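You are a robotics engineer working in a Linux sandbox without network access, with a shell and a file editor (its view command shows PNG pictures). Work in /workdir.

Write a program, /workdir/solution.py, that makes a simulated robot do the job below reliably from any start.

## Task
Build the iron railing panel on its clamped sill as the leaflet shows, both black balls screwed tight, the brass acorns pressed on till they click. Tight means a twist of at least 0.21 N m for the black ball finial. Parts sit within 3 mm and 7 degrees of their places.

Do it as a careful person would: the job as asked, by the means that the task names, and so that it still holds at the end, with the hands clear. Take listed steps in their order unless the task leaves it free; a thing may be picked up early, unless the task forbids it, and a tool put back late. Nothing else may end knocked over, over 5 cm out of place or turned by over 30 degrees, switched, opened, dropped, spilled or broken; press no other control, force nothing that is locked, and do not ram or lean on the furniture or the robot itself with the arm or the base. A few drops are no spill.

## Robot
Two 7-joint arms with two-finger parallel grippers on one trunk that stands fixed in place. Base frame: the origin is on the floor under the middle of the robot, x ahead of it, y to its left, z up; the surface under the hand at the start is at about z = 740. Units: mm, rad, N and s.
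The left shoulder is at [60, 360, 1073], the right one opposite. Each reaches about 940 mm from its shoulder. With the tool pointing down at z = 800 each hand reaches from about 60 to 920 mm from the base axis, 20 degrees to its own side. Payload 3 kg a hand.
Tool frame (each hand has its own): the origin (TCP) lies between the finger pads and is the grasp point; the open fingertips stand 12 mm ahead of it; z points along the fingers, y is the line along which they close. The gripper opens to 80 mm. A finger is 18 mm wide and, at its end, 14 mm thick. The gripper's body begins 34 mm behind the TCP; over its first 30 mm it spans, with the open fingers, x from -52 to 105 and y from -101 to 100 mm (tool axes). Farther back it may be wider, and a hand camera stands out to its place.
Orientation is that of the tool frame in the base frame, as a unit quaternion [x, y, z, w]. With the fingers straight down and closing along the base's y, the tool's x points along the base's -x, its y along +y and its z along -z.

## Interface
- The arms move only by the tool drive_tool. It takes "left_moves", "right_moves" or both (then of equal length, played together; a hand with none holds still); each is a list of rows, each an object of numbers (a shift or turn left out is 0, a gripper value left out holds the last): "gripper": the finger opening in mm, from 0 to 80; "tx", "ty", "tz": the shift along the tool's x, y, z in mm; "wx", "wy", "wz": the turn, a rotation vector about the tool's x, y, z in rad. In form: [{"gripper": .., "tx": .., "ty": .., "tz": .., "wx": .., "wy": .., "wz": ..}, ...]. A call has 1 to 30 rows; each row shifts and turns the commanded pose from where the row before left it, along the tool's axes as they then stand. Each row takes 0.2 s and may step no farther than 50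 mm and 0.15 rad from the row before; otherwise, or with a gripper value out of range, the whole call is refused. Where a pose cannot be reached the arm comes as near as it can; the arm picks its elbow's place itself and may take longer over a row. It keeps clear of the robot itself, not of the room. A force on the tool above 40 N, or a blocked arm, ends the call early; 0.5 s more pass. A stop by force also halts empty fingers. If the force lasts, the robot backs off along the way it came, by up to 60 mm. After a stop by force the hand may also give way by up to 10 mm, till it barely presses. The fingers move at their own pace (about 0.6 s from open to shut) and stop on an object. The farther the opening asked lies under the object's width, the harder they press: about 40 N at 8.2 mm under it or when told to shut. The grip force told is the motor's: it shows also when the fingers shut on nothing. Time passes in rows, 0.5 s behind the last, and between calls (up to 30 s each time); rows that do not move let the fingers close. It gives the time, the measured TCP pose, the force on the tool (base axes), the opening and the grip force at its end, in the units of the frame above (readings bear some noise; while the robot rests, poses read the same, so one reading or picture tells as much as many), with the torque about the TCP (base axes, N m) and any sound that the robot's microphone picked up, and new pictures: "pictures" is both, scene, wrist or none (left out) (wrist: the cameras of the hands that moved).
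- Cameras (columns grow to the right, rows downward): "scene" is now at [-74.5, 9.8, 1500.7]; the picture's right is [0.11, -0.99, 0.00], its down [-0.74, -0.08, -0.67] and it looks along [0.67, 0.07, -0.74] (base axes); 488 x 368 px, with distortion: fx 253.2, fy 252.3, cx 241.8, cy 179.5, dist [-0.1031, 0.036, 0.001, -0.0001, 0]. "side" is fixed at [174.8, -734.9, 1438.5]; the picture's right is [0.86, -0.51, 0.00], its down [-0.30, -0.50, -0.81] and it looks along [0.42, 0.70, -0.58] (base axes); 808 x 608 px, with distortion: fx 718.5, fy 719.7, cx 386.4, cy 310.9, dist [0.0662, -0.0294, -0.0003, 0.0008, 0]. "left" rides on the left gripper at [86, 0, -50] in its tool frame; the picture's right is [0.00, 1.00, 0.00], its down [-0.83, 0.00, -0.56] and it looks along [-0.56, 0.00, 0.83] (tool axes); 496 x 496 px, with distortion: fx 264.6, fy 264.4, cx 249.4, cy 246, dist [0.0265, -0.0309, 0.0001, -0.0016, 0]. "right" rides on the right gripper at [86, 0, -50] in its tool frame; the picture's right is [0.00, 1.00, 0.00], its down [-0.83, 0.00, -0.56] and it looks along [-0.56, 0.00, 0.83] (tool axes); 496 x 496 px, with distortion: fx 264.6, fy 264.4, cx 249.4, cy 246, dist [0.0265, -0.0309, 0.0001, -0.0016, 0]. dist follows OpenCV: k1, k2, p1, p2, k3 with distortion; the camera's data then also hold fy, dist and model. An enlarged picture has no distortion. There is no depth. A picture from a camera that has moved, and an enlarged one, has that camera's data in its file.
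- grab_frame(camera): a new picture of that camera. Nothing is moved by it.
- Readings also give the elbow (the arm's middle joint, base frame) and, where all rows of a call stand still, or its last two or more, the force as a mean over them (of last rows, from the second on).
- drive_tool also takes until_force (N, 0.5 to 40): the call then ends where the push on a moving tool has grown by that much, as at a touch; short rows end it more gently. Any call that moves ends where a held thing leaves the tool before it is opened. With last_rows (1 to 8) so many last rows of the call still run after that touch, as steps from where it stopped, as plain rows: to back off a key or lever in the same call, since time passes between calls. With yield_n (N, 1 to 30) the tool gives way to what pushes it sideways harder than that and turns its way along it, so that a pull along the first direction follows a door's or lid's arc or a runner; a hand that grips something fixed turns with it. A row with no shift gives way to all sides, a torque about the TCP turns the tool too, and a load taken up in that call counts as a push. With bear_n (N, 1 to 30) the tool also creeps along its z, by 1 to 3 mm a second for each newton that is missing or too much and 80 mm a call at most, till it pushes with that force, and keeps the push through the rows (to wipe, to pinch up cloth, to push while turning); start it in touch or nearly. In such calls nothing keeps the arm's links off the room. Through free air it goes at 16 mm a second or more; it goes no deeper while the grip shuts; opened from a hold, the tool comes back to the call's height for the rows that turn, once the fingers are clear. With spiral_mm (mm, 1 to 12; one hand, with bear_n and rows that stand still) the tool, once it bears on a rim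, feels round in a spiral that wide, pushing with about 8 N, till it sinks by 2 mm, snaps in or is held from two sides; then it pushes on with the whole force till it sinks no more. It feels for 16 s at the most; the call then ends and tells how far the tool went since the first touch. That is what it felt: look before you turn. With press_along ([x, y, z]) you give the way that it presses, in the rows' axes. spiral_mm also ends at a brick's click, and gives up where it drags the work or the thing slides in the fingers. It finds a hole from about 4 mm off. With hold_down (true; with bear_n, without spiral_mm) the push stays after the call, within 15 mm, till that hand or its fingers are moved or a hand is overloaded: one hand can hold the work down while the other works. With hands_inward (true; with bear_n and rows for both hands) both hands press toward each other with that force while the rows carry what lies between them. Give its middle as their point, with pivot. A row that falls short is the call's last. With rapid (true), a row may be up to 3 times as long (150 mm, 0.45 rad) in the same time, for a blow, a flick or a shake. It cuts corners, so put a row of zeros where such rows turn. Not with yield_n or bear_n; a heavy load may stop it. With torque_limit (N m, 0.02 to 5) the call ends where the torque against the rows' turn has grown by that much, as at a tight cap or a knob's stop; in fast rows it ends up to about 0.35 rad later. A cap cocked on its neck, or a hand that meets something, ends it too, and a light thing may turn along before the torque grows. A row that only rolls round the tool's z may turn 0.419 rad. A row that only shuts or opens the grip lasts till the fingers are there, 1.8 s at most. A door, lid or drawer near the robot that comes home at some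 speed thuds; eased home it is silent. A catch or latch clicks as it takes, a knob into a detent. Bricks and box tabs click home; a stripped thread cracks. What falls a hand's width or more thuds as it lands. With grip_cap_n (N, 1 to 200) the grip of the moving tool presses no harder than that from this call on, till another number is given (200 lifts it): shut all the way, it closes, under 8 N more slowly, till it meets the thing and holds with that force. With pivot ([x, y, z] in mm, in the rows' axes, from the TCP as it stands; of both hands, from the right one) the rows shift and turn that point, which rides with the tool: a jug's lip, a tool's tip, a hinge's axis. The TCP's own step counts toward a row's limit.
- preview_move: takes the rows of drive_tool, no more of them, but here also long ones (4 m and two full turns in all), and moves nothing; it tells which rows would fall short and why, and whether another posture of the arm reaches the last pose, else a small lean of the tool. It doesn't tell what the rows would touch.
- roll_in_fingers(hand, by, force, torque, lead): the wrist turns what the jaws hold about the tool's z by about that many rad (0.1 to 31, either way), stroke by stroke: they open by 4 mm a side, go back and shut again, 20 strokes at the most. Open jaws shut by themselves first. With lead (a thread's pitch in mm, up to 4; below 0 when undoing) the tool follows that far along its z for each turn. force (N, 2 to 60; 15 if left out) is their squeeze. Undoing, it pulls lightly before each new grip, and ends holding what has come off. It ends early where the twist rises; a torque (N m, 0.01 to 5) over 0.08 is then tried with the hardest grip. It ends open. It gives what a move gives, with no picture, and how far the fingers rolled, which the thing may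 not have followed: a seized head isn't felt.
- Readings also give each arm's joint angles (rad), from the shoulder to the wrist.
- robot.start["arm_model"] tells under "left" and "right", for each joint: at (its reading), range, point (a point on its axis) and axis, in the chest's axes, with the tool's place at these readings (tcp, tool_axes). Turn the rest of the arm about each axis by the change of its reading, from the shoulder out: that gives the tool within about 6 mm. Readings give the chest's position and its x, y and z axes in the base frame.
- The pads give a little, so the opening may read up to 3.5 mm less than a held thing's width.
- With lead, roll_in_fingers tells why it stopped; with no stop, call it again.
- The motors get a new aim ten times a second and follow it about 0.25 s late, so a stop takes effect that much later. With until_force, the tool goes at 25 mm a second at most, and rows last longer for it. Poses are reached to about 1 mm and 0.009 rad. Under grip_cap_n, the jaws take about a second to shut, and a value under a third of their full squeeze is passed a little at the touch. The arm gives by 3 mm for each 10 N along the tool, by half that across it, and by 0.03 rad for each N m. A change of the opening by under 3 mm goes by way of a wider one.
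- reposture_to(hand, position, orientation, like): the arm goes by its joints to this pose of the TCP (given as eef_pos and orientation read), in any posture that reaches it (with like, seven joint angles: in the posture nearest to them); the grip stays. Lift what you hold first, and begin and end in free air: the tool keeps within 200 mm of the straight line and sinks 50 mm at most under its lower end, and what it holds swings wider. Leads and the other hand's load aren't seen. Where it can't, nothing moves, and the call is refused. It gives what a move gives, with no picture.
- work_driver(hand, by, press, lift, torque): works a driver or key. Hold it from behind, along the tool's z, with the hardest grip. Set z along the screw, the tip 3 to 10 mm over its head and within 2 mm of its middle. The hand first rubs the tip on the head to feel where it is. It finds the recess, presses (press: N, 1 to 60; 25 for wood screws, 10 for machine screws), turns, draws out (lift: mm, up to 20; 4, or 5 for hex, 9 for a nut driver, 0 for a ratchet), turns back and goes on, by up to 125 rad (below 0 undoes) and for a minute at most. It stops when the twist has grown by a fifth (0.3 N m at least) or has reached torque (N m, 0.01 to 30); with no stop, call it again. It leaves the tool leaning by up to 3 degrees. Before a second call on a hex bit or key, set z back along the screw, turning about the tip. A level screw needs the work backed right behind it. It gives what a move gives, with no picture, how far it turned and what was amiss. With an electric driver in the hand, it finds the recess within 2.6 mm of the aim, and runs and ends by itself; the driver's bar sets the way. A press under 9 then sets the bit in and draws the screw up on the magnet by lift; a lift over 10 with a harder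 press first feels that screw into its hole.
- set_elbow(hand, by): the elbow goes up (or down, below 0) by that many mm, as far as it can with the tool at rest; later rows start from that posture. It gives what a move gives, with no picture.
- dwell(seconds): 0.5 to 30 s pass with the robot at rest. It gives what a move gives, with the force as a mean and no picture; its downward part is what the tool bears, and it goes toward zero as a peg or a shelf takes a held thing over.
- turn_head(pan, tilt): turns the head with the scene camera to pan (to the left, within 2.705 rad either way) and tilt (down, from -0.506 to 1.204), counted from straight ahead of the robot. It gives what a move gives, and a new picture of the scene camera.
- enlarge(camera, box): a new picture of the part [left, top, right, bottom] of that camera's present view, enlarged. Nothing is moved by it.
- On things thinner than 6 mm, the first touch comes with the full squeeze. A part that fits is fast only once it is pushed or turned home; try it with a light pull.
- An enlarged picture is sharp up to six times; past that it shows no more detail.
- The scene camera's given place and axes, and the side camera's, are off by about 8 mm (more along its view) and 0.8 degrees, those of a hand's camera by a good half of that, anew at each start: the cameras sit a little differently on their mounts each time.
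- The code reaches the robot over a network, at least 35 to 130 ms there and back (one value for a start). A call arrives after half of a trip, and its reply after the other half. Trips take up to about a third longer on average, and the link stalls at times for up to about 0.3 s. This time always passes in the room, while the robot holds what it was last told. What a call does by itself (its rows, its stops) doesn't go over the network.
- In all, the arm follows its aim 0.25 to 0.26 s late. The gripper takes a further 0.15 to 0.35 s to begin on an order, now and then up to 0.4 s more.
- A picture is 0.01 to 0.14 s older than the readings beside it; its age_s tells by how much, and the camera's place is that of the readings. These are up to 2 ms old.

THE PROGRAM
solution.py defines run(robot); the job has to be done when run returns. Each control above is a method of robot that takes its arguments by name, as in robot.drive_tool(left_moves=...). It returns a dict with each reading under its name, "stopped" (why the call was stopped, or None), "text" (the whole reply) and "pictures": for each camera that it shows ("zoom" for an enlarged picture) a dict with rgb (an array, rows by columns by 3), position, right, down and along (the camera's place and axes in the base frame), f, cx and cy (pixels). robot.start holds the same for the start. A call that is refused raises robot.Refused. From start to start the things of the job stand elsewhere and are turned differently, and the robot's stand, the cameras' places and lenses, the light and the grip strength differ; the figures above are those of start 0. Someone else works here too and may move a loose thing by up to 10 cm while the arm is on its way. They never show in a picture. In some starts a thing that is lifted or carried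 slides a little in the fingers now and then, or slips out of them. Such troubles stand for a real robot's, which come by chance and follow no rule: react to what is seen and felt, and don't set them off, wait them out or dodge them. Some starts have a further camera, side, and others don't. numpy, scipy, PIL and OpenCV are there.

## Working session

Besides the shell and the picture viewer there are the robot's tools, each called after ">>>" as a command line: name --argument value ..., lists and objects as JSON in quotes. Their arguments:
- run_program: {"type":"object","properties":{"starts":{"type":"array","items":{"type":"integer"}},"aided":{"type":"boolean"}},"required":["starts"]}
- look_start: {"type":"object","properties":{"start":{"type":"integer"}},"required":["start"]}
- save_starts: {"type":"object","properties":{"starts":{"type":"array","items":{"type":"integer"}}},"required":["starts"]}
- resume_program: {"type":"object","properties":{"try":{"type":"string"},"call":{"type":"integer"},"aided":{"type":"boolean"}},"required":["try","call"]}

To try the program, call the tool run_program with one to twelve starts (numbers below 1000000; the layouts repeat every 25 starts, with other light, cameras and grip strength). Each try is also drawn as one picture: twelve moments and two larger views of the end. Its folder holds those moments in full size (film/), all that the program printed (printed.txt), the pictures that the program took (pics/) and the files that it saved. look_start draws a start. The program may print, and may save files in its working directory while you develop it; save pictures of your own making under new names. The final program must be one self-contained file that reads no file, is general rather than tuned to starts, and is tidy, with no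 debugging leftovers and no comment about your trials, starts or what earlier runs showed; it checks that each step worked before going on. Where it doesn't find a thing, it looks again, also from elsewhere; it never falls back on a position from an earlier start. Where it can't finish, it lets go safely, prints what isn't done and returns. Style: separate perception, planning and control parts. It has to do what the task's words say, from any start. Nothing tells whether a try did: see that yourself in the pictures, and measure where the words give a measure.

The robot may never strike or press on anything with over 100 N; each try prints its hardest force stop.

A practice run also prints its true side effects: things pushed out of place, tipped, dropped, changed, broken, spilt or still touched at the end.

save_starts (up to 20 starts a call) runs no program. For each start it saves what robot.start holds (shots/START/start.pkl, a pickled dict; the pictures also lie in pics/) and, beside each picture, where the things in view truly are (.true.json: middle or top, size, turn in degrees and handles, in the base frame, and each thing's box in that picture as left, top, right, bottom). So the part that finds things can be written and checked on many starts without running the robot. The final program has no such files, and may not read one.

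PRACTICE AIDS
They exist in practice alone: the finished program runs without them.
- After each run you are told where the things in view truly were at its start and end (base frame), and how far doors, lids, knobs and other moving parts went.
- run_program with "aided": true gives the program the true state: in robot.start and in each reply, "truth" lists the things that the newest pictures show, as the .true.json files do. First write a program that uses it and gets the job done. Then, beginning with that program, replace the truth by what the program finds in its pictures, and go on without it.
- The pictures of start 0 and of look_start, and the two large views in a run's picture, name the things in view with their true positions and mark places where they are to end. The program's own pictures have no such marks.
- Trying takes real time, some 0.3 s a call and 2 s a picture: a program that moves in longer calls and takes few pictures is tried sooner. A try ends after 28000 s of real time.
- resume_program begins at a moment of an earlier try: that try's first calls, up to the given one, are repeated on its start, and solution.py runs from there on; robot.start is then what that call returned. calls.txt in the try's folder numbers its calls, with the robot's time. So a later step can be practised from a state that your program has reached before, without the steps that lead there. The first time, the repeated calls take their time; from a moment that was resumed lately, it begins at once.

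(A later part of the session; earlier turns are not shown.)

```bash
cd /workdir; cat src/75_hands.py
```

```text
# ======================================================================
# The job: taking, putting down and fitting a part
# ======================================================================

STUD_SHOWING, PIN_SHOWING = 11.0, 13.0
SNUG, TIGHT, AMPLY_TIGHT, LOOSENING = 0.15, 0.245, 0.3, 0.7
SHORTEST_RUN, EASING, LAST_TURN = 18.0, 0.9, 1.7


class Hands:
    """The hands' work on one part at a time."""

    def __init__(self, mover, lookout, transfers):
        self.mover, self.lookout, self.transfers = mover, lookout, transfers
        self.arms, self.bench = mover.arms, mover.bench

    def take(self, part, transfer):
        """Grips the part and lifts it into free air."""
        arm, grasp = self.arms[transfer.side], transfer.grasp
        self.mover.go(arm.side, transfer.taking)
        if not self.lookout.still_there(part, arm.side):
            part.views = []
            raise Trouble(f"the {part.shape.name} is no longer where it was")
        part.views = []
        tool = part.frame @ grasp.hold
        height = transfer.taking.tools[0][2, 3] - tool[2, 3]
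        arm.set_fingers(min(80.0, grasp.width + 2 * transfer.play))
        near = grasp.run_up(tool)
        arm.check(arm.glide(shifted(near, EZ * (height + tool[2, 3] - near[2, 3]))))
        above = near if grasp.hooked else shifted(tool, EZ * 4)
        short = arm.lower(above, 5.0, beyond=0.0, step=5.0)
        log('  above %.1f' % short)
        if short < 2.5:
            short = arm.lower(tool, 3.0 if grasp.hooked else 5.0, beyond=0.0, step=2.0 if grasp.hooked else 1.0)
        if short < 2.5:
            arm.set_fingers(0)
        log('grip', part.shape.name, arm.side, 'short %.1f gap %.1f of %.1f' % (short, arm.gap, grasp.width), arm.force, 'lean %.2f' % lean_of(tool))
        if short >= 2.5 or not grasp.holds_at(arm.gap):
            arm.set_fingers(min(80.0, grasp.width + 2 * transfer.play))
            arm.rise_clear(transfer.taking)
            part.failed.append(grasp.hold)
            raise Trouble(f"the fingers did not close on the {part.shape.name} as they should")
        arm.part, arm.held_gap, part.state = part, arm.gap, "held"
        arm.grasp = Grasp(self.centred(inverse(part.frame) @ arm.tool, grasp.hold), grasp.width,
                          square=grasp.square, hooked=grasp.hooked)
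        if part.shape is BAR and arm.gap < BAR_WIDTH + 1:
            arm.grasp = arm.grasp.on_flats()
        arm.note_load()
        part.failed.append(grasp.hold)
        arm.check(arm.rise(height))
        part.failed.pop()

    def drag(self, part, side, plan):
        """Draws a part that the fingers cannot get round toward open table, under their tips."""
        arm, shift = self.arms[side], plan.tools[2][:3, 3] - plan.tools[1][:3, 3]
        self.mover.go(side, plan)
        part.views = []
        part.trail.append(part.middle)
        arm.set_fingers(0)
        if abs(arm.lower(plan.tools[1], 3.0, beyond=6.0, step=3.0)) < 5.0:
            touch = arm.tool
            log('drag', part.shape.name, self.bench.local(part.middle), shift, arm.force, 'lean %.2f' % lean_of(touch))
            arm.glide(shifted(arm.aim, shift), 3.0, bear_n=9.0, until_force=22.0, press_along=(-touch[2, :3]).tolist())
            arm.aim = arm.tool
            log('  dragged', arm.force, arm.tool[:3, 3] - touch[:3, 3])
            part.frame = self.bench.rested(part.shape, shifted(part.frame, arm.tool[:3, 3] - touch[:3, 3]))
        arm.rise_clear(plan)

    @staticmethod
    def centred(hold, planned):
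        """The hold once the pads have drawn the part into the middle between them and turned it flat."""
        offset = inverse(planned) @ hold
        return nudged(planned, np.r_[offset[:3, 3] * (1, 0, 1), turn_vector(offset[:3, :3]) * (0, 1, 0)])

    def work_space(self, arm, plan):
        """The boxes that the arm needs on its way down."""
        low = arm.limb.chain.solve(plan.tools[-1], arm.limb.joints)[0][0]
        return self.mover.planner.body(arm.side, np.linspace(arm.limb.joints, low, 3), with_load=False)

    def line_up(self, arm, berths):
        """Brings the held part over a berth and measures it there; returns the plan and the berth."""
        for _ in range(3):
            landing = self.transfers.landing(arm.side, arm.part, arm.grasp, berths)
            if landing is None:
                break
            plan, berth = landing
            self.mover.go(arm.side, plan)
            before = arm.grasp.hold
            if not self.lookout.measure_held(arm, self.work_space(arm, plan)):
                raise Trouble(f"the {arm.part.shape.name} could not be made out in the fingers")
            arm.note_load()
            distance, angle = apart(before, arm.grasp.hold)
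            if distance < 2.5 and angle < 0.06:
                goal = berth.frame @ arm.grasp.hold
                arm.check(arm.glide(shifted(goal, EZ * (plan.tools[0][2, 3] - plan.tools[1][2, 3]))))
                return landing
        raise Trouble(f"the {arm.part.shape.name} cannot be put in as it is held")

    def let_go(self, arm, plan, frame):
        """Opens the fingers round the part, which is to stay in this pose, and rises into free air."""
        arm.set_fingers(min(80.0, arm.grasp.width + 2 * plan.tag))
        self.hand_over(arm, frame)
        arm.rise_clear(plan)

    @staticmethod
    def hand_over(arm, frame):
        """Notes that the part rests in this pose and no longer on the hand."""
        arm.part.frame, arm.part.state, arm.part.views = frame, "loose", []
        arm.part = None
        arm.note_load()

    def set_down(self, arm, berths):
        """Lays the held part on the table; tells whether the hand gets to one of the berths."""
        landing = self.transfers.landing(arm.side, arm.part, arm.grasp, berths)
        if landing is None or not self.mover.try_go(arm.side, landing[0]):
            return False
        plan, berth = landing
        arm.lower(plan.tools[1], 3.0, beyond=4.0, step=3.0)
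        log('set down', arm.part.shape.name, self.bench.local(berth.frame[:3, 3]), 'short %.1f' % (arm.tool[2, 3] - plan.tools[1][2, 3]))
        self.let_go(arm, plan, berth.frame)
        return True

    def insert(self, arm, berths):
        """Puts the held part's tenon into a hole; returns the berth."""
        for _ in range(3):
            plan, berth = self.line_up(arm, berths)
            goal = berth.frame @ arm.grasp.hold
            short = arm.lower(goal, 8.0, step=3.0)
            log('insert', arm.part.shape.name, self.bench.local(berth.frame[:3, 3]), 'short %.1f' % short, arm.force, 'lean %.2f' % lean_of(goal))
            if short <= 2.5:
                self.let_go(arm, plan, berth.frame)
                return berth
            arm.rise_clear(plan)
        raise Trouble(f"the {arm.part.shape.name} did not go into its hole")

    def lay_rail(self, arm, berths):
        """Lowers the rail over the pins and studs onto the shoulders; returns the berth."""
        for _ in range(3):
            plan, berth = self.line_up(arm, berths)
            goal = berth.frame @ arm.grasp.hold
            log('rail before', arm.force, arm.torque)
            short = arm.lower(goal, 4.0, step=2.0)
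            log('rail short %.1f' % short, arm.force, arm.torque, arm.tool[:3, 3] - goal[:3, 3])
            if short <= 2.5:
                self.let_go(arm, plan, berth.frame)
                return berth
            arm.rise_clear(plan)
        raise Trouble("the rail did not go over the pins")

    def reach_round(self, part, turn=0.0):
        """Brings an open hand down round a finial on the panel, with room to turn it; returns the arm and its plan."""
        grip = self.transfers.top_grip(part, turn)
        if grip is None:
            raise Trouble(f"no hand gets to the {part.shape.name} on the panel")
        arm, plan = self.arms[grip[0]], grip[1]
        self.mover.park(OTHER[arm.side])
        arm.set_fingers(FINIAL_WIDTH + 2 * PLAYS[-1])
        self.mover.go(arm.side, plan)
        if arm.lower(plan.tools[1], 5.0, beyond=0.0, step=5.0) > 2.5:
            arm.rise_clear(plan)
            raise Trouble(f"the fingers did not pass the {part.shape.name}")
        return arm, plan

    def screw_on(self, arm, berths):
        """Sets the ball on its stud and runs it down to just short of snug; returns the berth."""
        ball = arm.part
        for _ in range(3):
            plan, berth = self.line_up(arm, berths)
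            self.mover.park(OTHER[arm.side])
            goal = berth.frame @ arm.grasp.hold
            short = arm.lower(goal, 4.0, step=2.0)
            log('ball short %.1f' % short, arm.force, arm.torque, arm.tool[:3, 3] - goal[:3, 3])
            if short < STUD_SHOWING - 1.0:
                self.hand_over(arm, berth.frame)
                turn = self.run_down(arm, goal)
                if turn < SHORTEST_RUN:
                    arm.roll(-turn - np.pi, LOOSENING)
                    self.run_down(arm, goal)
                self.ease(arm, ball, plan)
                return berth
            arm.rise_clear(plan)
        raise Trouble("the ball did not go onto its stud")

    def screw_afresh(self, ball):
        """Brings a ball that is anywhere on its stud to just short of snug."""
        arm, plan = self.reach_round(ball)
        self.run_down(arm, plan.tools[1])
        self.ease(arm, ball, plan)

    def ease(self, arm, ball, plan):
        """Turns the ball back off the rail and leaves it."""
        arm.roll(-EASING, LOOSENING)
        self.leave_ball(arm, ball, plan)

    @staticmethod
    def leave_ball(arm, ball, plan):
        """Notes that the ball's flats stand as the open fingers do, and rises."""
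        ball.frame = pose(ball.frame[:3, 3], rotation(EZ * heading_of(arm.tool)))
        arm.rise_clear(plan)

    @staticmethod
    def run_down(arm, goal):
        """Rolls the ball down its thread till it is snug; returns the angle."""
        total = 0.0
        for _ in range(6):
            turn, stopped = arm.roll(31.0, SNUG)
            total += turn
            log('  rolled', arm.tool[:3, 3] - goal[:3, 3], stopped, turn, turn_vector(goal[:3, :3].T @ arm.tool[:3, :3]))
            if stopped:
                return total
            spin = turn_vector(goal[:3, :3].T @ arm.tool[:3, :3])[2]
            arm.check(arm.glide(goal @ turned(EZ * spin), 2.0))
            opening = arm.gap
            arm.set_fingers(0)
            there = abs(arm.gap - FINIAL_WIDTH) < 4
            arm.set_fingers(opening)
            if not there:
                raise Trouble("the ball is no longer on its stud")
        raise Trouble("the ball does not run down its thread")

    def square_up(self, post):
        """Pinches the post's flat faces, which turns it square in its hole; tells whether a hand got to it."""
        grip = self.transfers.side_grip(post)
        if grip is None:
            return False
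        arm, plan = self.arms[grip[0]], grip[1]
        opening = POST_WIDTH + 2 * PLAYS[-1]
        arm.set_fingers(opening)
        if not self.mover.try_go(arm.side, plan):
            return False
        reached = arm.glide(plan.tools[1], 5.0, until_force=6.0) is None
        if reached:
            arm.set_fingers(0)
            log('  squared', arm.side, arm.gap, arm.force, arm.torque, 'lean %.2f' % lean_of(arm.tool))
            arm.set_fingers(opening)
        arm.check(arm.glide(plan.tools[0], 12.0))
        return reached

    def tighten(self, ball, post):
        """Screws a ball that is just short of snug tight, with its post square in the hole.

        The post goes round with the ball as far as its tenon lets it, and is clamped once the
        ball is snug. So it is squared first, and pressed down on the sill through the last turn."""
        turn = self.lookout.turn_of(post)
        turn = -TENON_PLAY if turn is None else turn
        if abs(turn) > 0.03 and self.square_up(post):
            ball.frame = ball.frame @ turned(-EZ * turn)
        arm, plan = self.reach_round(ball, LAST_TURN)
        opening = arm.gap
        arm.set_fingers(0)
        tight = abs(arm.gap - FINIAL_WIDTH) < 4 and self.twist_tight(arm)
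        arm.set_fingers(opening)
        self.leave_ball(arm, ball, plan)
        if not tight:
            raise Trouble("the ball did not come tight")

    @staticmethod
    def twist_tight(arm):
        """Turns the gripped ball snug under a push, then on by small steps; tells whether the wrist feels it tight.

        A weak grip rides over the ball's corners, so then the highest twist that lasted is what counts."""
        grip = arm.aim
        idle = np.mean([arm.twist(0.0) for _ in range(5)])
        arm.rise(-4.0, 2.0)
        log('  pushing', arm.force, arm.gap, idle)
        arm.glide(arm.aim @ turned(EZ * (LAST_TURN - 0.4)), turn=0.045, torque_limit=SNUG)
        log('  snug', arm.force, arm.torque, apart(grip, arm.tool))
        arm.rise(grip[2, 3] - arm.aim[2, 3], 2.0)
        twists = [0.0]
        while np.mean(twists[-3:]) < AMPLY_TIGHT and len(twists) < 38:
            twists.append(arm.twist(0.02) - idle)
        log('  twists', arm.force, np.array(twists))
        return np.mean(twists[-3:]) >= AMPLY_TIGHT or np.convolve(twists, np.ones(4) / 4, "valid").max() >= TIGHT

    def press_on(self, arm, berths):
        """Presses the acorn onto its pin till it clicks; returns the berth."""
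        for _ in range(3):
            plan, berth = self.line_up(arm, berths)
            goal = berth.frame @ arm.grasp.hold
            arm.rig.sounds.clear()
            short = arm.lower(goal, 6.0, step=2.0)
            log('acorn short %.1f' % short, arm.force, arm.torque, arm.tool[:3, 3] - goal[:3, 3], arm.rig.sounds)
            if short < PIN_SHOWING - 4 and self.clicks(arm, goal):
                self.let_go(arm, plan, berth.frame)
                return berth
            arm.rise_clear(plan)
        raise Trouble("the acorn did not click onto its pin")

    def press_home(self, acorn):
        """Presses down an acorn that stands on its pin."""
        arm, plan = self.reach_round(acorn)
        opening = arm.gap
        arm.rig.sounds.clear()
        arm.set_fingers(0)
        home = abs(arm.gap - FINIAL_WIDTH) < 4 and self.clicks(arm, plan.tools[1])
        arm.set_fingers(opening)
        arm.rise_clear(plan)
        if not home:
            raise Trouble("the acorn did not click onto its pin")

    def clicks(self, arm, goal):
        """Presses the acorn in the fingers down; tells whether it was heard to click, or else holds."""
        arm.lower(goal, 20.0, beyond=10.0, step=1.0)
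        log('  pressed short %.1f' % (arm.tool[2, 3] - goal[2, 3]), arm.force, arm.rig.sounds)
        return any("snap" in sound or "click" in sound for sound in arm.rig.sounds) or self.holds_fast(arm, goal)

    @staticmethod
    def holds_fast(arm, goal):
        """Whether the held part stays in its seat under a light pull."""
        arm.glide(goal, 2.0)
        fast = arm.glide(shifted(goal, EZ * 6), 1.0, until_force=4.0) is not None
        if fast:
            arm.lower(goal, 10.0, step=1.0)
        return fast
```

```bash
cd /workdir; cat src/50_control.py src/55_mover.py
```

```text
# ======================================================================
# Control: the robot's calls and one arm's moves
# ======================================================================

class Rig:
    """The robot and its newest readings."""

    def __init__(self, robot):
        self.robot = robot
        self.readings = dict(robot.start)
        self.sounds = []
        chest = np.array(robot.start["chest axes"], float)
        chest = pose(robot.start["chest position"], axes_from(chest[2], chest[1]))
        self.arms = {side: Arm(self, side, Chain(robot.start["arm_model"][side], chest)) for side in SIDES}

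    def call(self, control, **arguments):
        try:
            reply = getattr(self.robot, control)(**arguments)
        except self.robot.Refused as refusal:
            raise Balked(f"the robot refused {control}: {refusal}") from refusal
        self.readings.update(reply)
        self.sounds += [line for line in reply["text"].splitlines() if line.startswith("heard")]
        for arm in self.arms.values():
            arm.refresh()
        return reply


class Arm:
    """Moves one hand and keeps track of its commanded pose."""

    def __init__(self, rig, side, chain):
        self.rig, self.side = rig, side
        self.limb = Limb(chain, np.array(self.reading("joint angles")), self.tool)
        self.aim = self.seen_at = self.tool
        self.moved = False
        self.part = None
        self.grasp = None
        self.held_gap = 0.0

    def reading(self, name):
        return self.rig.readings[f"{self.side}_{name}"]

    def refresh(self):
        self.limb.joints = np.array(self.reading("joint angles"))
        self.limb.tool, self.limb.opening = self.tool, self.gap

    @property
    def tool(self):
        return pose(self.reading("eef_pos"), Rotation.from_quat(self.reading("orientation")).as_matrix())

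    @property
    def gap(self):
        return float(self.reading("finger_gap"))

    @property
    def force(self):
        return np.array(self.reading("wrist_force"), float)

    @property
    def torque(self):
        return np.array(self.reading("wrist_torque"), float)

    def drive(self, rows, **options):
        self.moved = True
        return self.rig.call("drive_tool", **{f"{self.side}_moves": rows}, **options)

    def glide(self, goal, step=30.0, turn=0.1, **options):
        """Goes straight to the goal in rows of `step` mm; returns why it was stopped, or None."""
        line = sampled_line([self.aim, goal], step, turn)
        for first in range(0, len(line) - 1, 30):
            piece = line[first:first + 31]
            rows = []
            for a, b in zip(piece, piece[1:]):
                change = inverse(a) @ b
                values = np.r_[change[:3, 3], turn_vector(change[:3, :3])]
                rows.append(dict(zip(("tx", "ty", "tz", "wx", "wy", "wz"), map(float, values))))
            self.aim = piece[-1]
            reply = self.drive(rows, **options)
            if reply["stopped"]:
                self.aim = self.tool
                return reply["stopped"]
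        return None

    def settle(self):
        """Lets the last move die away."""
        if self.moved:
            self.rig.call("dwell", seconds=0.5)
            for arm in self.rig.arms.values():
                arm.moved = False

    def check(self, stopped):
        """Raises if the held part has slipped, or if a free move was stopped."""
        if self.part is not None and abs(self.gap - self.held_gap) > 4:
            self.held_gap = self.gap
            raise Trouble(f"the {self.part.shape.name} has slipped in the {self.side} hand")
        if stopped:
            raise Trouble(f"the {self.side} arm was stopped: {stopped}")

    def swing(self, joints, tool=None):
        """Goes by the joints to a posture, in halves where the robot will not do it at once."""
        chain = self.limb.chain
        goal = chain.tools(joints)[0] if tool is None else tool
        start = self.limb.joints
        if np.abs(joints - start).max() <= 1.6:
            try:
                reply = self.rig.call("reposture_to", hand=self.side, position=goal[:3, 3].tolist(),
                                      orientation=Rotation.from_matrix(goal[:3, :3]).as_quat().tolist(),
                                      like=[float(q) for q in joints])
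            except Balked:
                if np.abs(joints - start).max() < 0.25:
                    raise
            else:
                self.moved = True
                self.aim = self.tool if reply["stopped"] else goal
                return reply["stopped"]
        return self.swing((start + joints) / 2) or self.swing(joints, tool)

    def set_fingers(self, opening, **options):
        return self.drive([{"gripper": float(opening)}], **options)

    def open_wide(self):
        if self.gap < 70:
            self.set_fingers(80)

    def note_load(self):
        """Tells the planner what hangs in the hand."""
        self.limb.load = (Boxes.spanning([]) if self.part is None
                          else self.part.shape.boxes.placed(inverse(self.grasp.hold)))

    def lower(self, goal, force, beyond=3.0, step=4.0):
        """Goes down through the goal till it touches; returns how far over the goal it ended."""
        self.glide(shifted(goal, -EZ * beyond), step, until_force=force)
        self.check(None)
        return self.tool[2, 3] - goal[2, 3]

    def rise(self, height, step=12.0, **options):
        return self.glide(shifted(self.aim, EZ * height), step, **options)

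    def rise_clear(self, plan):
        """Goes back up to the height at which the plan began."""
        self.check(self.rise(plan.tools[0][2, 3] - self.aim[2, 3]))

    def roll(self, by, torque):
        """Turns what stands between the fingers along its thread; returns how far, and why that ended early."""
        reply = self.rig.call("roll_in_fingers", hand=self.side, by=by, force=20.0, torque=torque,
                              lead=float(np.sign(by)) * THREAD_PITCH)
        self.aim, self.moved = self.tool, True
        return abs(float(reply["fingers rolled"])), reply["stopped"]

    def twist(self, angle):
        """Turns about the tool's z; returns the torque with which it then turns what it holds."""
        self.glide(self.aim @ turned(EZ * angle))
        return float(-self.torque @ self.tool[:3, 2])
# ======================================================================
# Control: free moves of both arms
# ======================================================================

ARMS_APART = 38.0
NEAR_PARKING = ((330, 345, 1130), (390, 345, 1130), (330, 290, 1130))
FAR_PARKING = ((230, 560, 1160), (230, 480, 1160), (230, 400, 1200))


class Mover:
    """Plans and makes the arms' free moves among the things on the bench."""

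    def __init__(self, rig):
        self.rig, self.arms = rig, rig.arms
        self.planner = Planner({side: arm.limb for side, arm in rig.arms.items()})
        self.bench = None
        self.unseen = Boxes.spanning([(300, 1500, -1500, 1500, 0, 1000), ROBOT_PLATE, HEAD_POLE])

    def surroundings(self, skip=()):
        return Boxes.joined([self.unseen] + ([self.bench.obstacles(skip)] if self.bench else []))

    def obstacles(self, side, skip=()):
        return Boxes.joined([self.surroundings(skip), self.planner.body(OTHER[side]).grown(8)])

    def crowded(self, side, plan):
        """Whether the other arm stands where the plan takes this one."""
        ahead = [plan.joints]
        for tool in plan.tools[1:]:
            ahead.append(self.arms[side].limb.chain.solve(tool, ahead[-1])[0][0])
        return self.planner.room(side, np.array(ahead), self.planner.body(OTHER[side])).min() < ARMS_APART

    def try_go(self, side, plan):
        """Travels to the plan's first pose if there is a way, with the other arm sent aside where need be."""
        if not self.crowded(side, plan) and self.travel(side, plan, 0):
            return True
        for spots in (NEAR_PARKING, FAR_PARKING):
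            self.park(OTHER[side], spots)
            if not self.crowded(side, plan) and self.travel(side, plan):
                return True
        return False

    def go(self, side, plan):
        if not self.try_go(side, plan):
            raise Trouble(f"no free way for the {side} arm")

    def travel(self, side, plan, patience=300):
        """Goes to the plan's first pose if there is a free way; a held part stays over the table if it can."""
        arm, obstacles, route = self.arms[side], self.obstacles(side), None
        if arm.part is not None:
            route = self.planner.route(side, plan.joints, obstacles, min(patience, 60), self.bench.inside)
        if arm.part is None or patience:
            route = route or self.planner.route(side, plan.joints, obstacles, patience)
        try:
            for joints in route or ():
                start = arm.limb.joints
                stopped = arm.swing(joints, plan.tools[0] if joints is route[-1] else None)
                arm.check(None)
                if stopped:
                    arm.swing(start)
                    arm.check(stopped)
        except Balked:
            return False
        return route is not None

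    def back_off(self, side):
        """Rises till the hand and its load are in free air, if they are not."""
        arm = self.arms[side]
        obstacles = self.obstacles(side)
        tools = np.array([shifted(arm.tool, EZ * height) for height in range(0, 200, 10)])
        hand = Boxes.joined([arm.limb.hand(), finger_boxes(80)])
        free = self.planner.hand_room(side, tools, obstacles, hand) > TRAVEL_ROOM
        if free.any() and not free[0]:
            arm.check(arm.rise(10.0 * free.argmax(), until_force=20.0))

    def park(self, side, spots=NEAR_PARKING):
        """Sends the arm to wait at one of the spots on its own side; tells whether it got there."""
        arm, outward = self.arms[side], 1 if side == "left" else -1
        places = np.array(spots, float) * (1, outward, 1)
        if arm.part is not None:
            places = [self.bench.point(-110, outward * aside, 340) for aside in (330, 250)]
        if min(np.linalg.norm(arm.tool[:3, 3] - place) for place in places) < 20:
            return True
        options = [(abs(heading) + rank, [pose(place, tool_down(heading))], None)
                   for rank, place in enumerate(places) for heading in (0, 0.8, -0.8)]
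        plan = self.planner.choose(side, options, self.obstacles(side))
        return plan is not None and self.travel(side, plan)
```

```bash
cd /workdir; cat src/47_grasps.py
```

```text
# ======================================================================
# Planning: grasps and places to put a part
# ======================================================================

# Where on the pads a part may be held, as (tool x, tool z, cost).
PAD_SPOTS = ((0, 3, 0.0), (0, 6.5, 0.1), (0, 8.5, 0.2), (0, 10, 0.4),
             (4, 8, 0.25), (-4, 8, 0.25), (6, 9, 0.4), (-6, 9, 0.4))
PLAN_MARGIN, LANDING_MARGIN = 1.0, -0.4
PLAYS = (3.5, 7.0)
HOOK_PLAY, RUN_IN = 2.4, 16.0
PIN_WIDTH, BAR_WIDTH, POST_WIDTH, FINIAL_WIDTH = 8, 14, 16, 28
FINGERTIP = (6.0, 12.0)
DRAG_LENGTHS, DRAG_HEIGHT = (25, 50, 80, 120, 170, 230), 216
DRAG_LEANS = (0, 0.15, -0.15, 0.3, -0.3, 0.45, -0.45, 0.6, -0.6, 0.8, -0.8)
TOUCH_OFFSETS = {"rail": (0, -50, 50, -105, 105, -160, 160), "bar": (0, -55, 55), "post": (0, -55, 55)}
EASY_STRETCH, ALLEY = 660.0, 280.0
SKEW_COST = 7.0


@dataclass(eq=False)
class Grasp:
    """The tool's pose in a part's frame. A `square` grasp has the pads flat on the part, a `hooked` one has
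    a finger in the part's hollow, and the grasps of a `family` differ only in where on the pads they hold it."""
    hold: np.ndarray
    width: float
    cost: float = 0.0
    square: bool = True
    family: object = None
    hooked: bool = False

    def run_up(self, tool):
        """The pose from which the fingers go in along their own length."""
        return tool @ pose((0, 0, -RUN_IN * self.hooked))

    def holds_at(self, gap):
        """Whether fingers shut to this gap hold the part; one that is not gripped square may turn between them."""
        return -4.0 < gap - self.width < 2.5 if self.square else gap >= 6

    def on_flats(self):
        """This grasp of a bar once the pads have turned its flat faces to them."""
        askew = (np.arctan2(self.hold[1, 1], self.hold[0, 1]) + np.pi / 4) % (np.pi / 2) - np.pi / 4
        return Grasp(turned(-EZ * askew) @ self.hold, BAR_WIDTH)


@dataclass(eq=False)
class Berth:
    """A pose to put a part in: on the table, in a socket of the block, or in its seat in the panel."""
    kind: str
    frame: np.ndarray
    cost: float = 0.0
    seat: object = None


def turned_from(berths, frame):
    """Those of the berths in which a part would point another way than in this pose."""
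    return [berth for berth in berths if angle_between(berth.frame[:3, 2], frame[:3, 2]) > 0.8]


def grasps_round(site, closing, width, cost, square=True):
    """Grasps that close along this line on the site, coming from all round it."""
    closing = unit(closing)
    first = unit(np.cross(closing, np.cross(closing, EZ if abs(closing[2]) < 0.9 else EX)))
    grasps = []
    for sign, angle in itertools.product((1, -1), np.radians(np.arange(-180, 180, 15))):
        axes = axes_from(rotation(closing * angle) @ first, sign * closing)
        family = object()
        for x, z, extra in PAD_SPOTS:
            grasps.append(Grasp(pose(np.array(site) - axes @ (x, 0, z), axes), width, cost + extra, square, family))
    return grasps


def hooked_grasps():
    """Grasps of a scroll by its two curls, with one finger inside the heart."""
    grasps = []
    for face, sign in itertools.product((EX, -EX), (1, -1)):
        axes, family = axes_from(face, sign * EZ), object()
        grasps += [Grasp(pose((0, 0, 59.4) - depth * face, axes), 19.5, 1.5 + extra, False, family, True)
                   for depth, extra in ((6.5, 0.0), (8.5, 0.1), (10.5, 0.3), (12.5, 0.8))]
    return grasps


def swept_hand(width, play):
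    """The room that the hand needs to shut on, or let go of, a part of this width."""
    return Boxes.joined([finger_boxes(width + 2 * play), finger_boxes(width), PALM.grown(3)])


def lean_of(tool):
    return float(np.arccos(np.clip(-tool[2, 2], -1, 1)))


def level_line(angle):
    return np.array([np.cos(angle), np.sin(angle), 0.0])


def list_grasps(shape):
    """All grasps of a shape, from its sites (point, closing line, width, cost[, square])."""
    if shape is SCROLL:
        sites = [((0, 0, 54.5), EY, 52, 0.0), ((0, 0, 59), EX, 14, 0.2),
                 ((0, 0, 4.5), EY, 16, 0.0), ((0, 0, 4.5), EX, 16, 0.2)]
        sites += [((0, 0, 4.5), level_line(a), 16 * (abs(np.cos(a)) + abs(np.sin(a))), 1.5, False)
                  for a in np.radians((-60, -30, 30, 60))]
    elif shape in UPRIGHTS:
        levels = (124, BAR_WIDTH if shape is BAR else POST_WIDTH, 0), (80, 16, 1)
        sites = [((0, 0, z), line, width, cost) for line in (EX, EY) for z, width, cost in levels]
        sites += [((0, 0, z), level_line(face + roll), 16.5, cost + 1.5) for z, _, cost in levels
                  for face in (0, np.pi / 2) for roll in (-BAR_ROLL, BAR_ROLL) if shape is BAR]
    elif shape is RAIL:
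        sites = [((0, y, 0), EX, 25, abs(y) / 15) for y in (0, -15, 15, -30, 30)]
        sites += [((0, 0, 0), (np.cos(a), 0, np.sin(a)), 25 * np.cos(a) + 8 * abs(np.sin(a)),
                   2.0 if abs(a) < 0.3 else SKEW_COST, False)
                  for a in np.radians((-80, -60, -45, -30, -15, -8, 8, 15, 30, 45, 60, 80))]
    elif shape is BALL:
        sites = [((0, 0, 24), level_line(a), FINIAL_WIDTH, 0.0) for a in np.radians((0, 45, 90, 135))]
    else:
        sites = [((0, 0, 20), level_line(a), FINIAL_WIDTH, 0.0) for a in np.radians(np.arange(0, 180, 22.5))]
    if shape in FINIALS:
        sites += [(shape.middle, EZ, 2 * shape.middle[2], 2.5, False)]
        sites += [((0, 0, 23), (0, side, 1), 32, 3.0, False) for side in (-1, 1)]
    return [grasp for site in sites for grasp in grasps_round(*site)] + (hooked_grasps() if shape is SCROLL else [])


def suits(shape, grasp, berth):
    """Whether a part held so can be worked into the berth."""
    if berth.kind == "table":
        return True
    if shape is BALL:
        return grasp.hold[2, 2] < -0.998 and np.linalg.norm(grasp.hold[:2, 3]) < 1.5
    return grasp.square


@dataclass
class Transfer:
    """How one hand can take a part and put it in a berth; `play` is the fingers' gap to the part."""
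    cost: float
    side: str
    grasp: Grasp
    play: float
    taking: Plan
    berth: Berth


class Transfers:
    """Plans how to get a part from where it lies to a berth."""

    def __init__(self, planner, bench):
        self.planner, self.bench = planner, bench
        self.grasps = {shape.name: list_grasps(shape) for shape in (SCROLL, BAR, POST, RAIL, BALL, ACORN)}

    def plays(self, grasps, frames, obstacles, margin):
        """For each grasp at its part's pose the widest play with which the hand is clear, or 0."""
        tools = np.array([frame @ grasp.hold for grasp, frame in zip(grasps, frames)]).reshape(-1, 4, 4)
        widths = np.array([grasp.width for grasp in grasps])
        plays = np.zeros(len(grasps))
        for width in np.unique(widths):
            mine = np.nonzero(widths == width)[0]
            for play in (HOOK_PLAY,) if grasps[mine[0]].hooked else PLAYS:
                if len(mine):
                    hand = swept_hand(width, play)
                    room = hand.placed(tools[mine]).gaps(obstacles, 3.0).reshape(-1, len(hand)).min(axis=1)
                    mine = mine[room >= margin]
                    plays[mine] = play
        return plays

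    def shaft(self, side, shape, frame, grasp, play, obstacles):
        """A plan for going straight down from free air to this grasp on a part posed so, or None."""
        tool = frame @ grasp.hold
        tools = np.array([shifted(tool, EZ * height) for height in range(0, 229, 12)])
        hand, load = swept_hand(grasp.width, play), shape.boxes.placed(inverse(grasp.hold))
        room = self.planner.hand_room(side, tools, obstacles, hand)
        if grasp.hooked:
            room = np.minimum(room, self.planner.hand_room(side, grasp.run_up(tools), obstacles, hand))
        wide = Boxes.joined([hand, finger_boxes(80)])
        free = np.minimum(self.planner.hand_room(side, tools, shape.boxes.placed(frame), wide),
                          self.planner.hand_room(side, tools, obstacles, Boxes.joined([wide, load]))) > TRAVEL_ROOM + 1
        free[:4] = False
        top = int(free.argmax())
        if not free[top] or room[:top].min() < LANDING_MARGIN:
            return None
        postures = self.planner.postures(side, [tools[top], tool], obstacles)
        return Plan(postures[0][0], postures[0][1], [tools[top], tool], play) if postures else None

    def takes(self, part, frame, obstacles, every=1):
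        """(cost, grasp, play) of the grasps with which the hand is clear at the part, of `every` so many."""
        shape = part.shape
        grasps = [grasp for grasp in self.grasps[shape.name][::every] if (frame[2] @ grasp.hold)[2] < -np.cos(0.95)]
        tools = np.array([frame @ grasp.hold for grasp in grasps])
        palm_clear = self.planner.hand_room(None, tools, shape.boxes.placed(frame), PALM) > 3
        grasps = list(itertools.compress(grasps, self.planner.within_reach(tools) & palm_clear))
        plays = self.plays(grasps, [frame] * len(grasps), obstacles, PLAN_MARGIN)
        return [(grasp.cost + 0.5 * lean_of(frame @ grasp.hold) ** 2 + 0.1 * (PLAYS[-1] - play)
                 + sum(np.abs(grasp.hold - hold)[:3, :3].max() < 0.3 for hold in part.failed), grasp, play)
                for grasp, play in zip(grasps, plays) if play]

    def landings(self, shape, takes, berths, obstacles, margin=PLAN_MARGIN):
        """(cost, take, berth, play), the best first, of the berths that these takes can put the part in."""
        pairs = [(take[0] + berth.cost + 0.6 * lean ** 2, take, berth) for take in takes for berth in berths
                 if (lean := lean_of(berth.frame @ take[1].hold)) < 1.65 - 0.05 * margin
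                 and suits(shape, take[1], berth)]
        pairs = sorted(pairs, key=lambda pair: pair[0])[:1200]
        plays = self.plays([take[1] for _, take, _ in pairs], [berth.frame for _, _, berth in pairs], obstacles, margin)
        return [(*pair, play) for pair, play in zip(pairs, plays) if play]

    def find(self, part, berths, frame=None, ahead=(), skip=()):
        """The best transfer of the part, from its own or another pose, or None.

        The things `ahead` will stand in the way by then, and those to `skip` will not."""
        frame = part.frame if frame is None else frame
        obstacles = Boxes.joined([self.bench.obstacles([part, *skip])] + [thing.boxes() for thing in ahead])
        known, found = {}, []

        def shaft(side, place, grasp, play):
            key = (side, id(place), grasp.family)
            if key not in known:
                known[key] = (grasp, self.shaft(side, part.shape, place, grasp, play, obstacles))
            return known[key][1] if known[key][0] is grasp else None

        for cost, (_, grasp, play), berth, letting in self.landings(
                part.shape, self.takes(part, frame, obstacles), berths, obstacles):
            if len(known) > 120 or len(found) > 5 or (found and cost + 0.5 > min(each.cost for each in found)):
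                break
            for side in SIDES:
                reached = self.planner.limbs[side].chain.within_reach(np.array([frame, berth.frame]) @ grasp.hold).all()
                taking = reached and shaft(side, frame, grasp, play)
                landing = taking and shaft(side, berth.frame, grasp, letting)
                if landing:
                    twist = 0.1 * np.abs(taking.joints - landing.joints).max() ** 2
                    total = cost + 0.5 * (taking.cost + landing.cost) + twist
                    found.append(Transfer(total, side, grasp, play, taking, berth))
        return min(found, key=lambda each: each.cost, default=None)

    def landing(self, side, part, grasp, berths):
        """(plan, berth) for putting down a part that is held so, or None."""
        obstacles = self.bench.obstacles([part])
        plans = []
        for cost, _, berth, play in self.landings(part.shape, [(0.0, grasp)], berths, obstacles, LANDING_MARGIN)[:30]:
            plan = self.shaft(side, part.shape, berth.frame, grasp, play, obstacles)
            if plan is not None:
                plans.append((cost + plan.cost, plan, berth))
            if len(plans) > 3:
                break
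        return min(plans, key=lambda each: each[0])[1:] if plans else None

    def side_grip(self, post):
        """(side, plan) for sliding the fingers round a post of the panel from the side, or None."""
        obstacles, hand = self.bench.obstacles([post]), swept_hand(POST_WIDTH, PLAYS[-1])
        options = []
        for height, line in itertools.product((85, 100, 112), (EX, EY)):
            for grasp in grasps_round((0, 0, height), line, POST_WIDTH, 0.0)[::len(PAD_SPOTS)]:
                tools = np.array([post.frame @ grasp.hold @ pose((0, 0, -back)) for back in range(0, 81, 10)])
                if (0.8 < lean_of(tools[0]) < 1.6 and self.planner.hand_room(None, tools, obstacles, hand).min() > 2
                        and self.planner.hand_room(None, tools[:1], post.boxes(), PALM)[0] > 3):
                    options.append((lean_of(tools[0]), [tools[-1], tools[0]], None))
        return self.either_hand(options)

    def top_grip(self, finial, turn):
        """(side, plan) for coming down round a finial on the panel and turning it by this angle, or None."""
        tools = [finial.frame @ pose((0, 0, 26), tool_down(k * np.pi / 4)) for k in range(8)]
        options = [(0.0, [shifted(tool, EZ * 56), tool, tool @ turned(EZ * turn)], None) for tool in tools]
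        return self.either_hand(options, keep=8)

    def difficulty(self, part, frame, obstacles):
        """How hard it would be to take the part from this pose, once it has sunk onto the table where it can."""
        upright = frame[:3, np.abs(frame[2, :3]).argmax()]
        flat = turned_about(frame, apply(frame, part.shape.middle), np.cross(upright * np.sign(upright[2]), EZ))
        flat = shifted(flat, EZ * (self.bench.level - apply(flat, part.shape.points)[:, 2].min()))
        if part.shape not in FINIALS and part.shape.boxes.placed(flat).gaps(self.bench.thing_boxes([part])).min() > 0:
            frame = flat
        costs = sorted(cost for cost, _, _ in self.takes(part, frame, obstacles, 3))
        return float(np.mean((costs + [SKEW_COST] * 12)[:12]))

    def drags(self, part):
        """Level shifts, the best first, that draw a part freely to where it is easier to take."""
        bench, others, obstacles = self.bench, self.bench.thing_boxes([part]), self.bench.obstacles([part])
        avoided = Boxes.joined([others, Boxes.spanning([(-30, 30, -170, 170, 0, 200)]).placed(bench.frame)])
        along = part.frame[:3, 1 if part.shape is RAIL else 2]
        heading = np.arctan2(along[1], along[0]) if abs(along[2]) < 0.9 else heading_of(bench.frame)
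        least, found = min(part.boxes().gaps(others).min(), 2.0) - 1.0, []
        for way in (level_line(heading + k * np.pi / 12) for k in range(24)):
            for length in range(5, DRAG_LENGTHS[-1] + 1, 5):
                frame = shifted(part.frame, length * way)
                boxes, middle = part.shape.boxes.placed(frame), part.middle + length * way
                if boxes.gaps(others).min() < least or bench.inside(middle) < min(50, bench.inside(part.middle)):
                    break
                if length in DRAG_LENGTHS:
                    ahead, aside, _ = bench.local(middle)
                    remoteness = (max(0.0, self.planner.stretch(middle) - EASY_STRETCH)
                                  + (ahead > 0) * max(0.0, ALLEY - abs(aside)))
                    returns = sum(max(0.0, 1 - np.linalg.norm(middle - spot) / 50) for spot in part.trail)
                    found.append((self.difficulty(part, frame, obstacles) + length / 150 + remoteness / 60 + 3 * returns
                                  - boxes.gaps(avoided).min() / 80, length * way))
        return [shift for _, shift in sorted(found, key=lambda each: each[0])]

    def touches(self, part, obstacles):
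        """(cost, tool pose) of the ways to set the shut fingertips on top of a part."""
        along = part.frame[:3, 1 if part.shape is RAIL else 2]
        centre = apply(part.frame, (0, 0, 54)) if part.shape is SCROLL else part.middle
        touches = []
        for offset in TOUCH_OFFSETS.get(part.shape.name, (0,)):
            spot = centre + offset * along + EZ * 200
            tip = spot - EZ * ray_hits(spot, -EZ[None], part.boxes())[0]
            for heading, lean in itertools.product(np.arange(24) * np.pi / 12, DRAG_LEANS):
                axes = tool_down(heading_of(self.bench.frame) + heading) @ rotation(EY * lean)
                touch = pose(tip, axes) @ pose((-FINGERTIP[0] * np.sign(lean), 0, -FINGERTIP[1]))
                touches.append((abs(lean) + 1.5 * abs(offset) / part.shape.reach, touch))
        tools = np.array([touch for _, touch in touches])
        usable = self.planner.within_reach(tools) & self.slides_free(tools, [np.zeros(3)], obstacles)
        return list(itertools.compress(touches, usable))

    def slides_free(self, touches, shifts, obstacles):
        """Which of these poses of the shut hand stay clear under all the shifts."""
        free = np.ones(len(touches), bool)
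        for shift in shifts:
            tools = touches[free] + pose(shift) - np.eye(4)
            free[free] = ((self.planner.hand_room(None, tools, obstacles, finger_boxes(0)) > 1.5)
                          & (self.planner.hand_room(None, tools, obstacles, PALM) > 4))
        return free

    def drag(self, part):
        """(side, plan) for setting the shut fingertips on top of a part and drawing it along, or None."""
        obstacles = self.bench.obstacles([part])
        touches = self.touches(part, obstacles)
        for shift in self.drags(part)[:60] if touches else ():
            heights = np.arange(0, DRAG_HEIGHT + 1, 12)[:, None] * EZ
            way = [*np.linspace(0 * shift, shift, 2 + int(np.linalg.norm(shift) / 12)), *heights, *(shift + heights)]
            free = self.slides_free(np.array([touch for _, touch in touches]), way, obstacles)
            drag = self.either_hand([(cost, [shifted(touch, EZ * DRAG_HEIGHT), touch, shifted(touch, shift)], None)
                                     for cost, touch in itertools.compress(touches, free)])
            if drag is not None:
                return drag
        return None

    def either_hand(self, options, keep=3):
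        plans = [(side, self.planner.choose(side, options, self.bench.obstacles(), keep)) for side in SIDES]
        return min((each for each in plans if each[1] is not None), key=lambda each: each[1].cost, default=None)

    def table_berths(self, part, count=4):
        """Places to lay the part at a few free spots of the table: near it, but away from all else."""
        shape, bench = part.shape, self.bench
        turns = (0.0, np.pi / 2) if shape is RAIL else (0.0,)
        places = np.array([bench.frame @ pose((x, y, 0), rotation(EZ * turn)) for turn in turns
                           for x in np.arange(-165, 241, 25.0) for y in np.arange(-500, 501, 25.0)])
        foot = Boxes.spanning([(0, 0, -155, 155, 0, 30, 14) if shape is RAIL else (0, 0, 0, 0, 0, 30, shape.reach)])
        feet = foot.placed(places)
        panel = Boxes.spanning([(-100, 100, -200, 200, 0, 200)]).placed(bench.frame)
        room = feet.gaps(Boxes.joined([bench.thing_boxes([part]), panel]))
        for battens in bench.of(BATTENS, "fixed") if shape is RAIL else ():
            across = (np.abs(apply(inverse(battens.frame), feet.centre)[:, :2]) < (14, 35)).all(axis=1)
            across &= np.abs(places[:, :3, 1] @ battens.frame[:3, 1]) > 0.9
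            room[across] = feet.gaps(bench.thing_boxes([part, battens]))[across]
            places[across, 2, 3] += BATTEN_HEIGHT
        edge = bench.inside(feet.corners()).min(axis=1)
        cost = (np.maximum(0, 60 - room) / 25 + np.maximum(0, 70 - edge) / 30
                + np.maximum(0, self.planner.stretch(feet.centre) - EASY_STRETCH) / 60
                + np.linalg.norm(feet.centre - part.middle, axis=1) / 300)
        cost[(room < 12) | (edge < 20)] = np.inf
        berths = []
        while len(berths) < count and np.isfinite(cost.min()):
            best = int(cost.argmin())
            headings = (0.0, np.pi) if shape is RAIL else np.arange(12) * np.pi / 6
            berths.append([Berth("table", places[best] @ turned(EZ * heading), cost[best]) for heading in headings])
            cost[np.linalg.norm(feet.centre - feet.centre[best], axis=1) < 90] = np.inf
        return berths
```

```bash
cd /workdir; grep -n "TROUBLE" runs/041_start186/out.txt | head -5; N=$(grep -n "TROUBLE" runs/041_start186/out.txt | head -1 | cut -d: -f1); sed -n "$((N-25)),$((N+12))p" runs/041_start186/out.txt | cut -c1-260
```

```text
74:TROUBLE the scroll has slipped in the right hand 312 
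97:TROUBLE the bar has slipped in the left hand 383 
100:TROUBLE the bar cannot be put in as it is held 389 
102:TROUBLE there is no place to lay the bar down 390 
104:TROUBLE there is no place to lay the bar down 390 
-- call 197 t 323.6 real 422 cpu 47
inspect scroll [44, 45, 46] 1.00 0.78 [ 137.49 -249.65    7.75] (0.3365313117095406, 0.0015459788594763876)
transfer scroll [ 137.49 -249.65    7.75] -> seat [  0.  112.5  28.8] right width 52 cost 4.61 leans 0.26 1.31
still there scroll 47 1.00 0.84 1.3
  above 0.1
grip scroll right short 0.1 gap 51.7 of 52.0 [0.4 0.4 1.3] lean 0.26
held scroll [48, 49] 0.51 0.97 slide [0.76 0.23 0.88] turn [ -2.78 -10.66  -0.83]
insert scroll [  0.  112.5  28.8] short -0.1 [ 0.  -2.3  3.9] lean 1.32
seated? scroll [50, 51] 0.68 0.99 [ 0.06  0.36 -0.32] lean 0.008
-- call 244 t 396.0 real 507 cpu 51
inspect scroll [52, 53] 1.00 0.87 [ -97.46 -295.22    7.75] (0.029854511377210343, 0.00033626816791594365)
transfer scroll [ -97.46 -295.22    7.75] -> seat [-0.  37.5 28.8] left width 52 cost 3.94 leans 0.52 1.05
still there scroll 54 1.00 0.87 0.4
  above 0.1
grip scroll left short -0.5 gap 51.6 of 52.0 [-0.2 -0.5  0.5] lean 0.52
held scroll [55, 56] 0.69 0.85 slide [-3.2  -0.03  1.41] turn [  4.49 -51.31  -7.92]
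held scroll [57, 58] 0.74 0.83 slide [-0.36 -0.08 -0.02] turn [ 1.31  2.02 -0.42]
insert scroll [-0.  37.5 28.8] short -0.0 [-0.7  1.5  5.1] lean 1.00
seated? scroll [59, 60] 0.71 0.95 [ 0.51 -0.21 -0.45] lean 0.006
-- call 293 t 465.2 real 590 cpu 54
inspect scroll [61, 62] 1.00 0.88 [ -75.2  -483.52    7.75] (0.005139562525132064, 0.0006336812884600077)
transfer scroll [ -75.2  -483.52    7.75] -> seat [  0.  -37.5  28.8] right width 52 cost 4.71 leans 0.26 1.31
still there scroll 63 1.00 0.87 1.6
  above -0.8
grip scroll right short -0.5 gap 51.7 of 52.0 [ 0.  -0.4 -0.4] lean 0.26
TROUBLE the scroll has slipped in the right hand 312 
-- call 312 t 496.9 real 623 cpu 55
  perch scroll [ -19.88 -377.63   28.  ] 0.88 0.04
  perch scroll [ -19.88 -377.63   28.  ] 0.92 0.04
  perch scroll [  60.12 -377.7    28.  ] 0.99 0.03
  perch scroll [  60.12 -377.7    28.  ] 1.00 0.05
  found? scroll [ -77.91 -478.78    8.89] 1.00 0.92
-- call 320 t 506.7 real 635 cpu 56
inspect scroll [66, 67] 1.00 0.86 [ -77.59 -478.61    7.75] (0.316013321928041, 0.0015880754780246348)
transfer scroll [ -77.59 -478.61    7.75] -> seat [  0.  -37.5  28.8] right width 52 cost 5.73 leans 0.26 1.31
still there scroll 68 1.00 0.87 1.3
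  above -0.4
grip scroll right short 0.2 gap 51.3 of 52.0 [-0.8  0.1  0. ] lean 0.26
```

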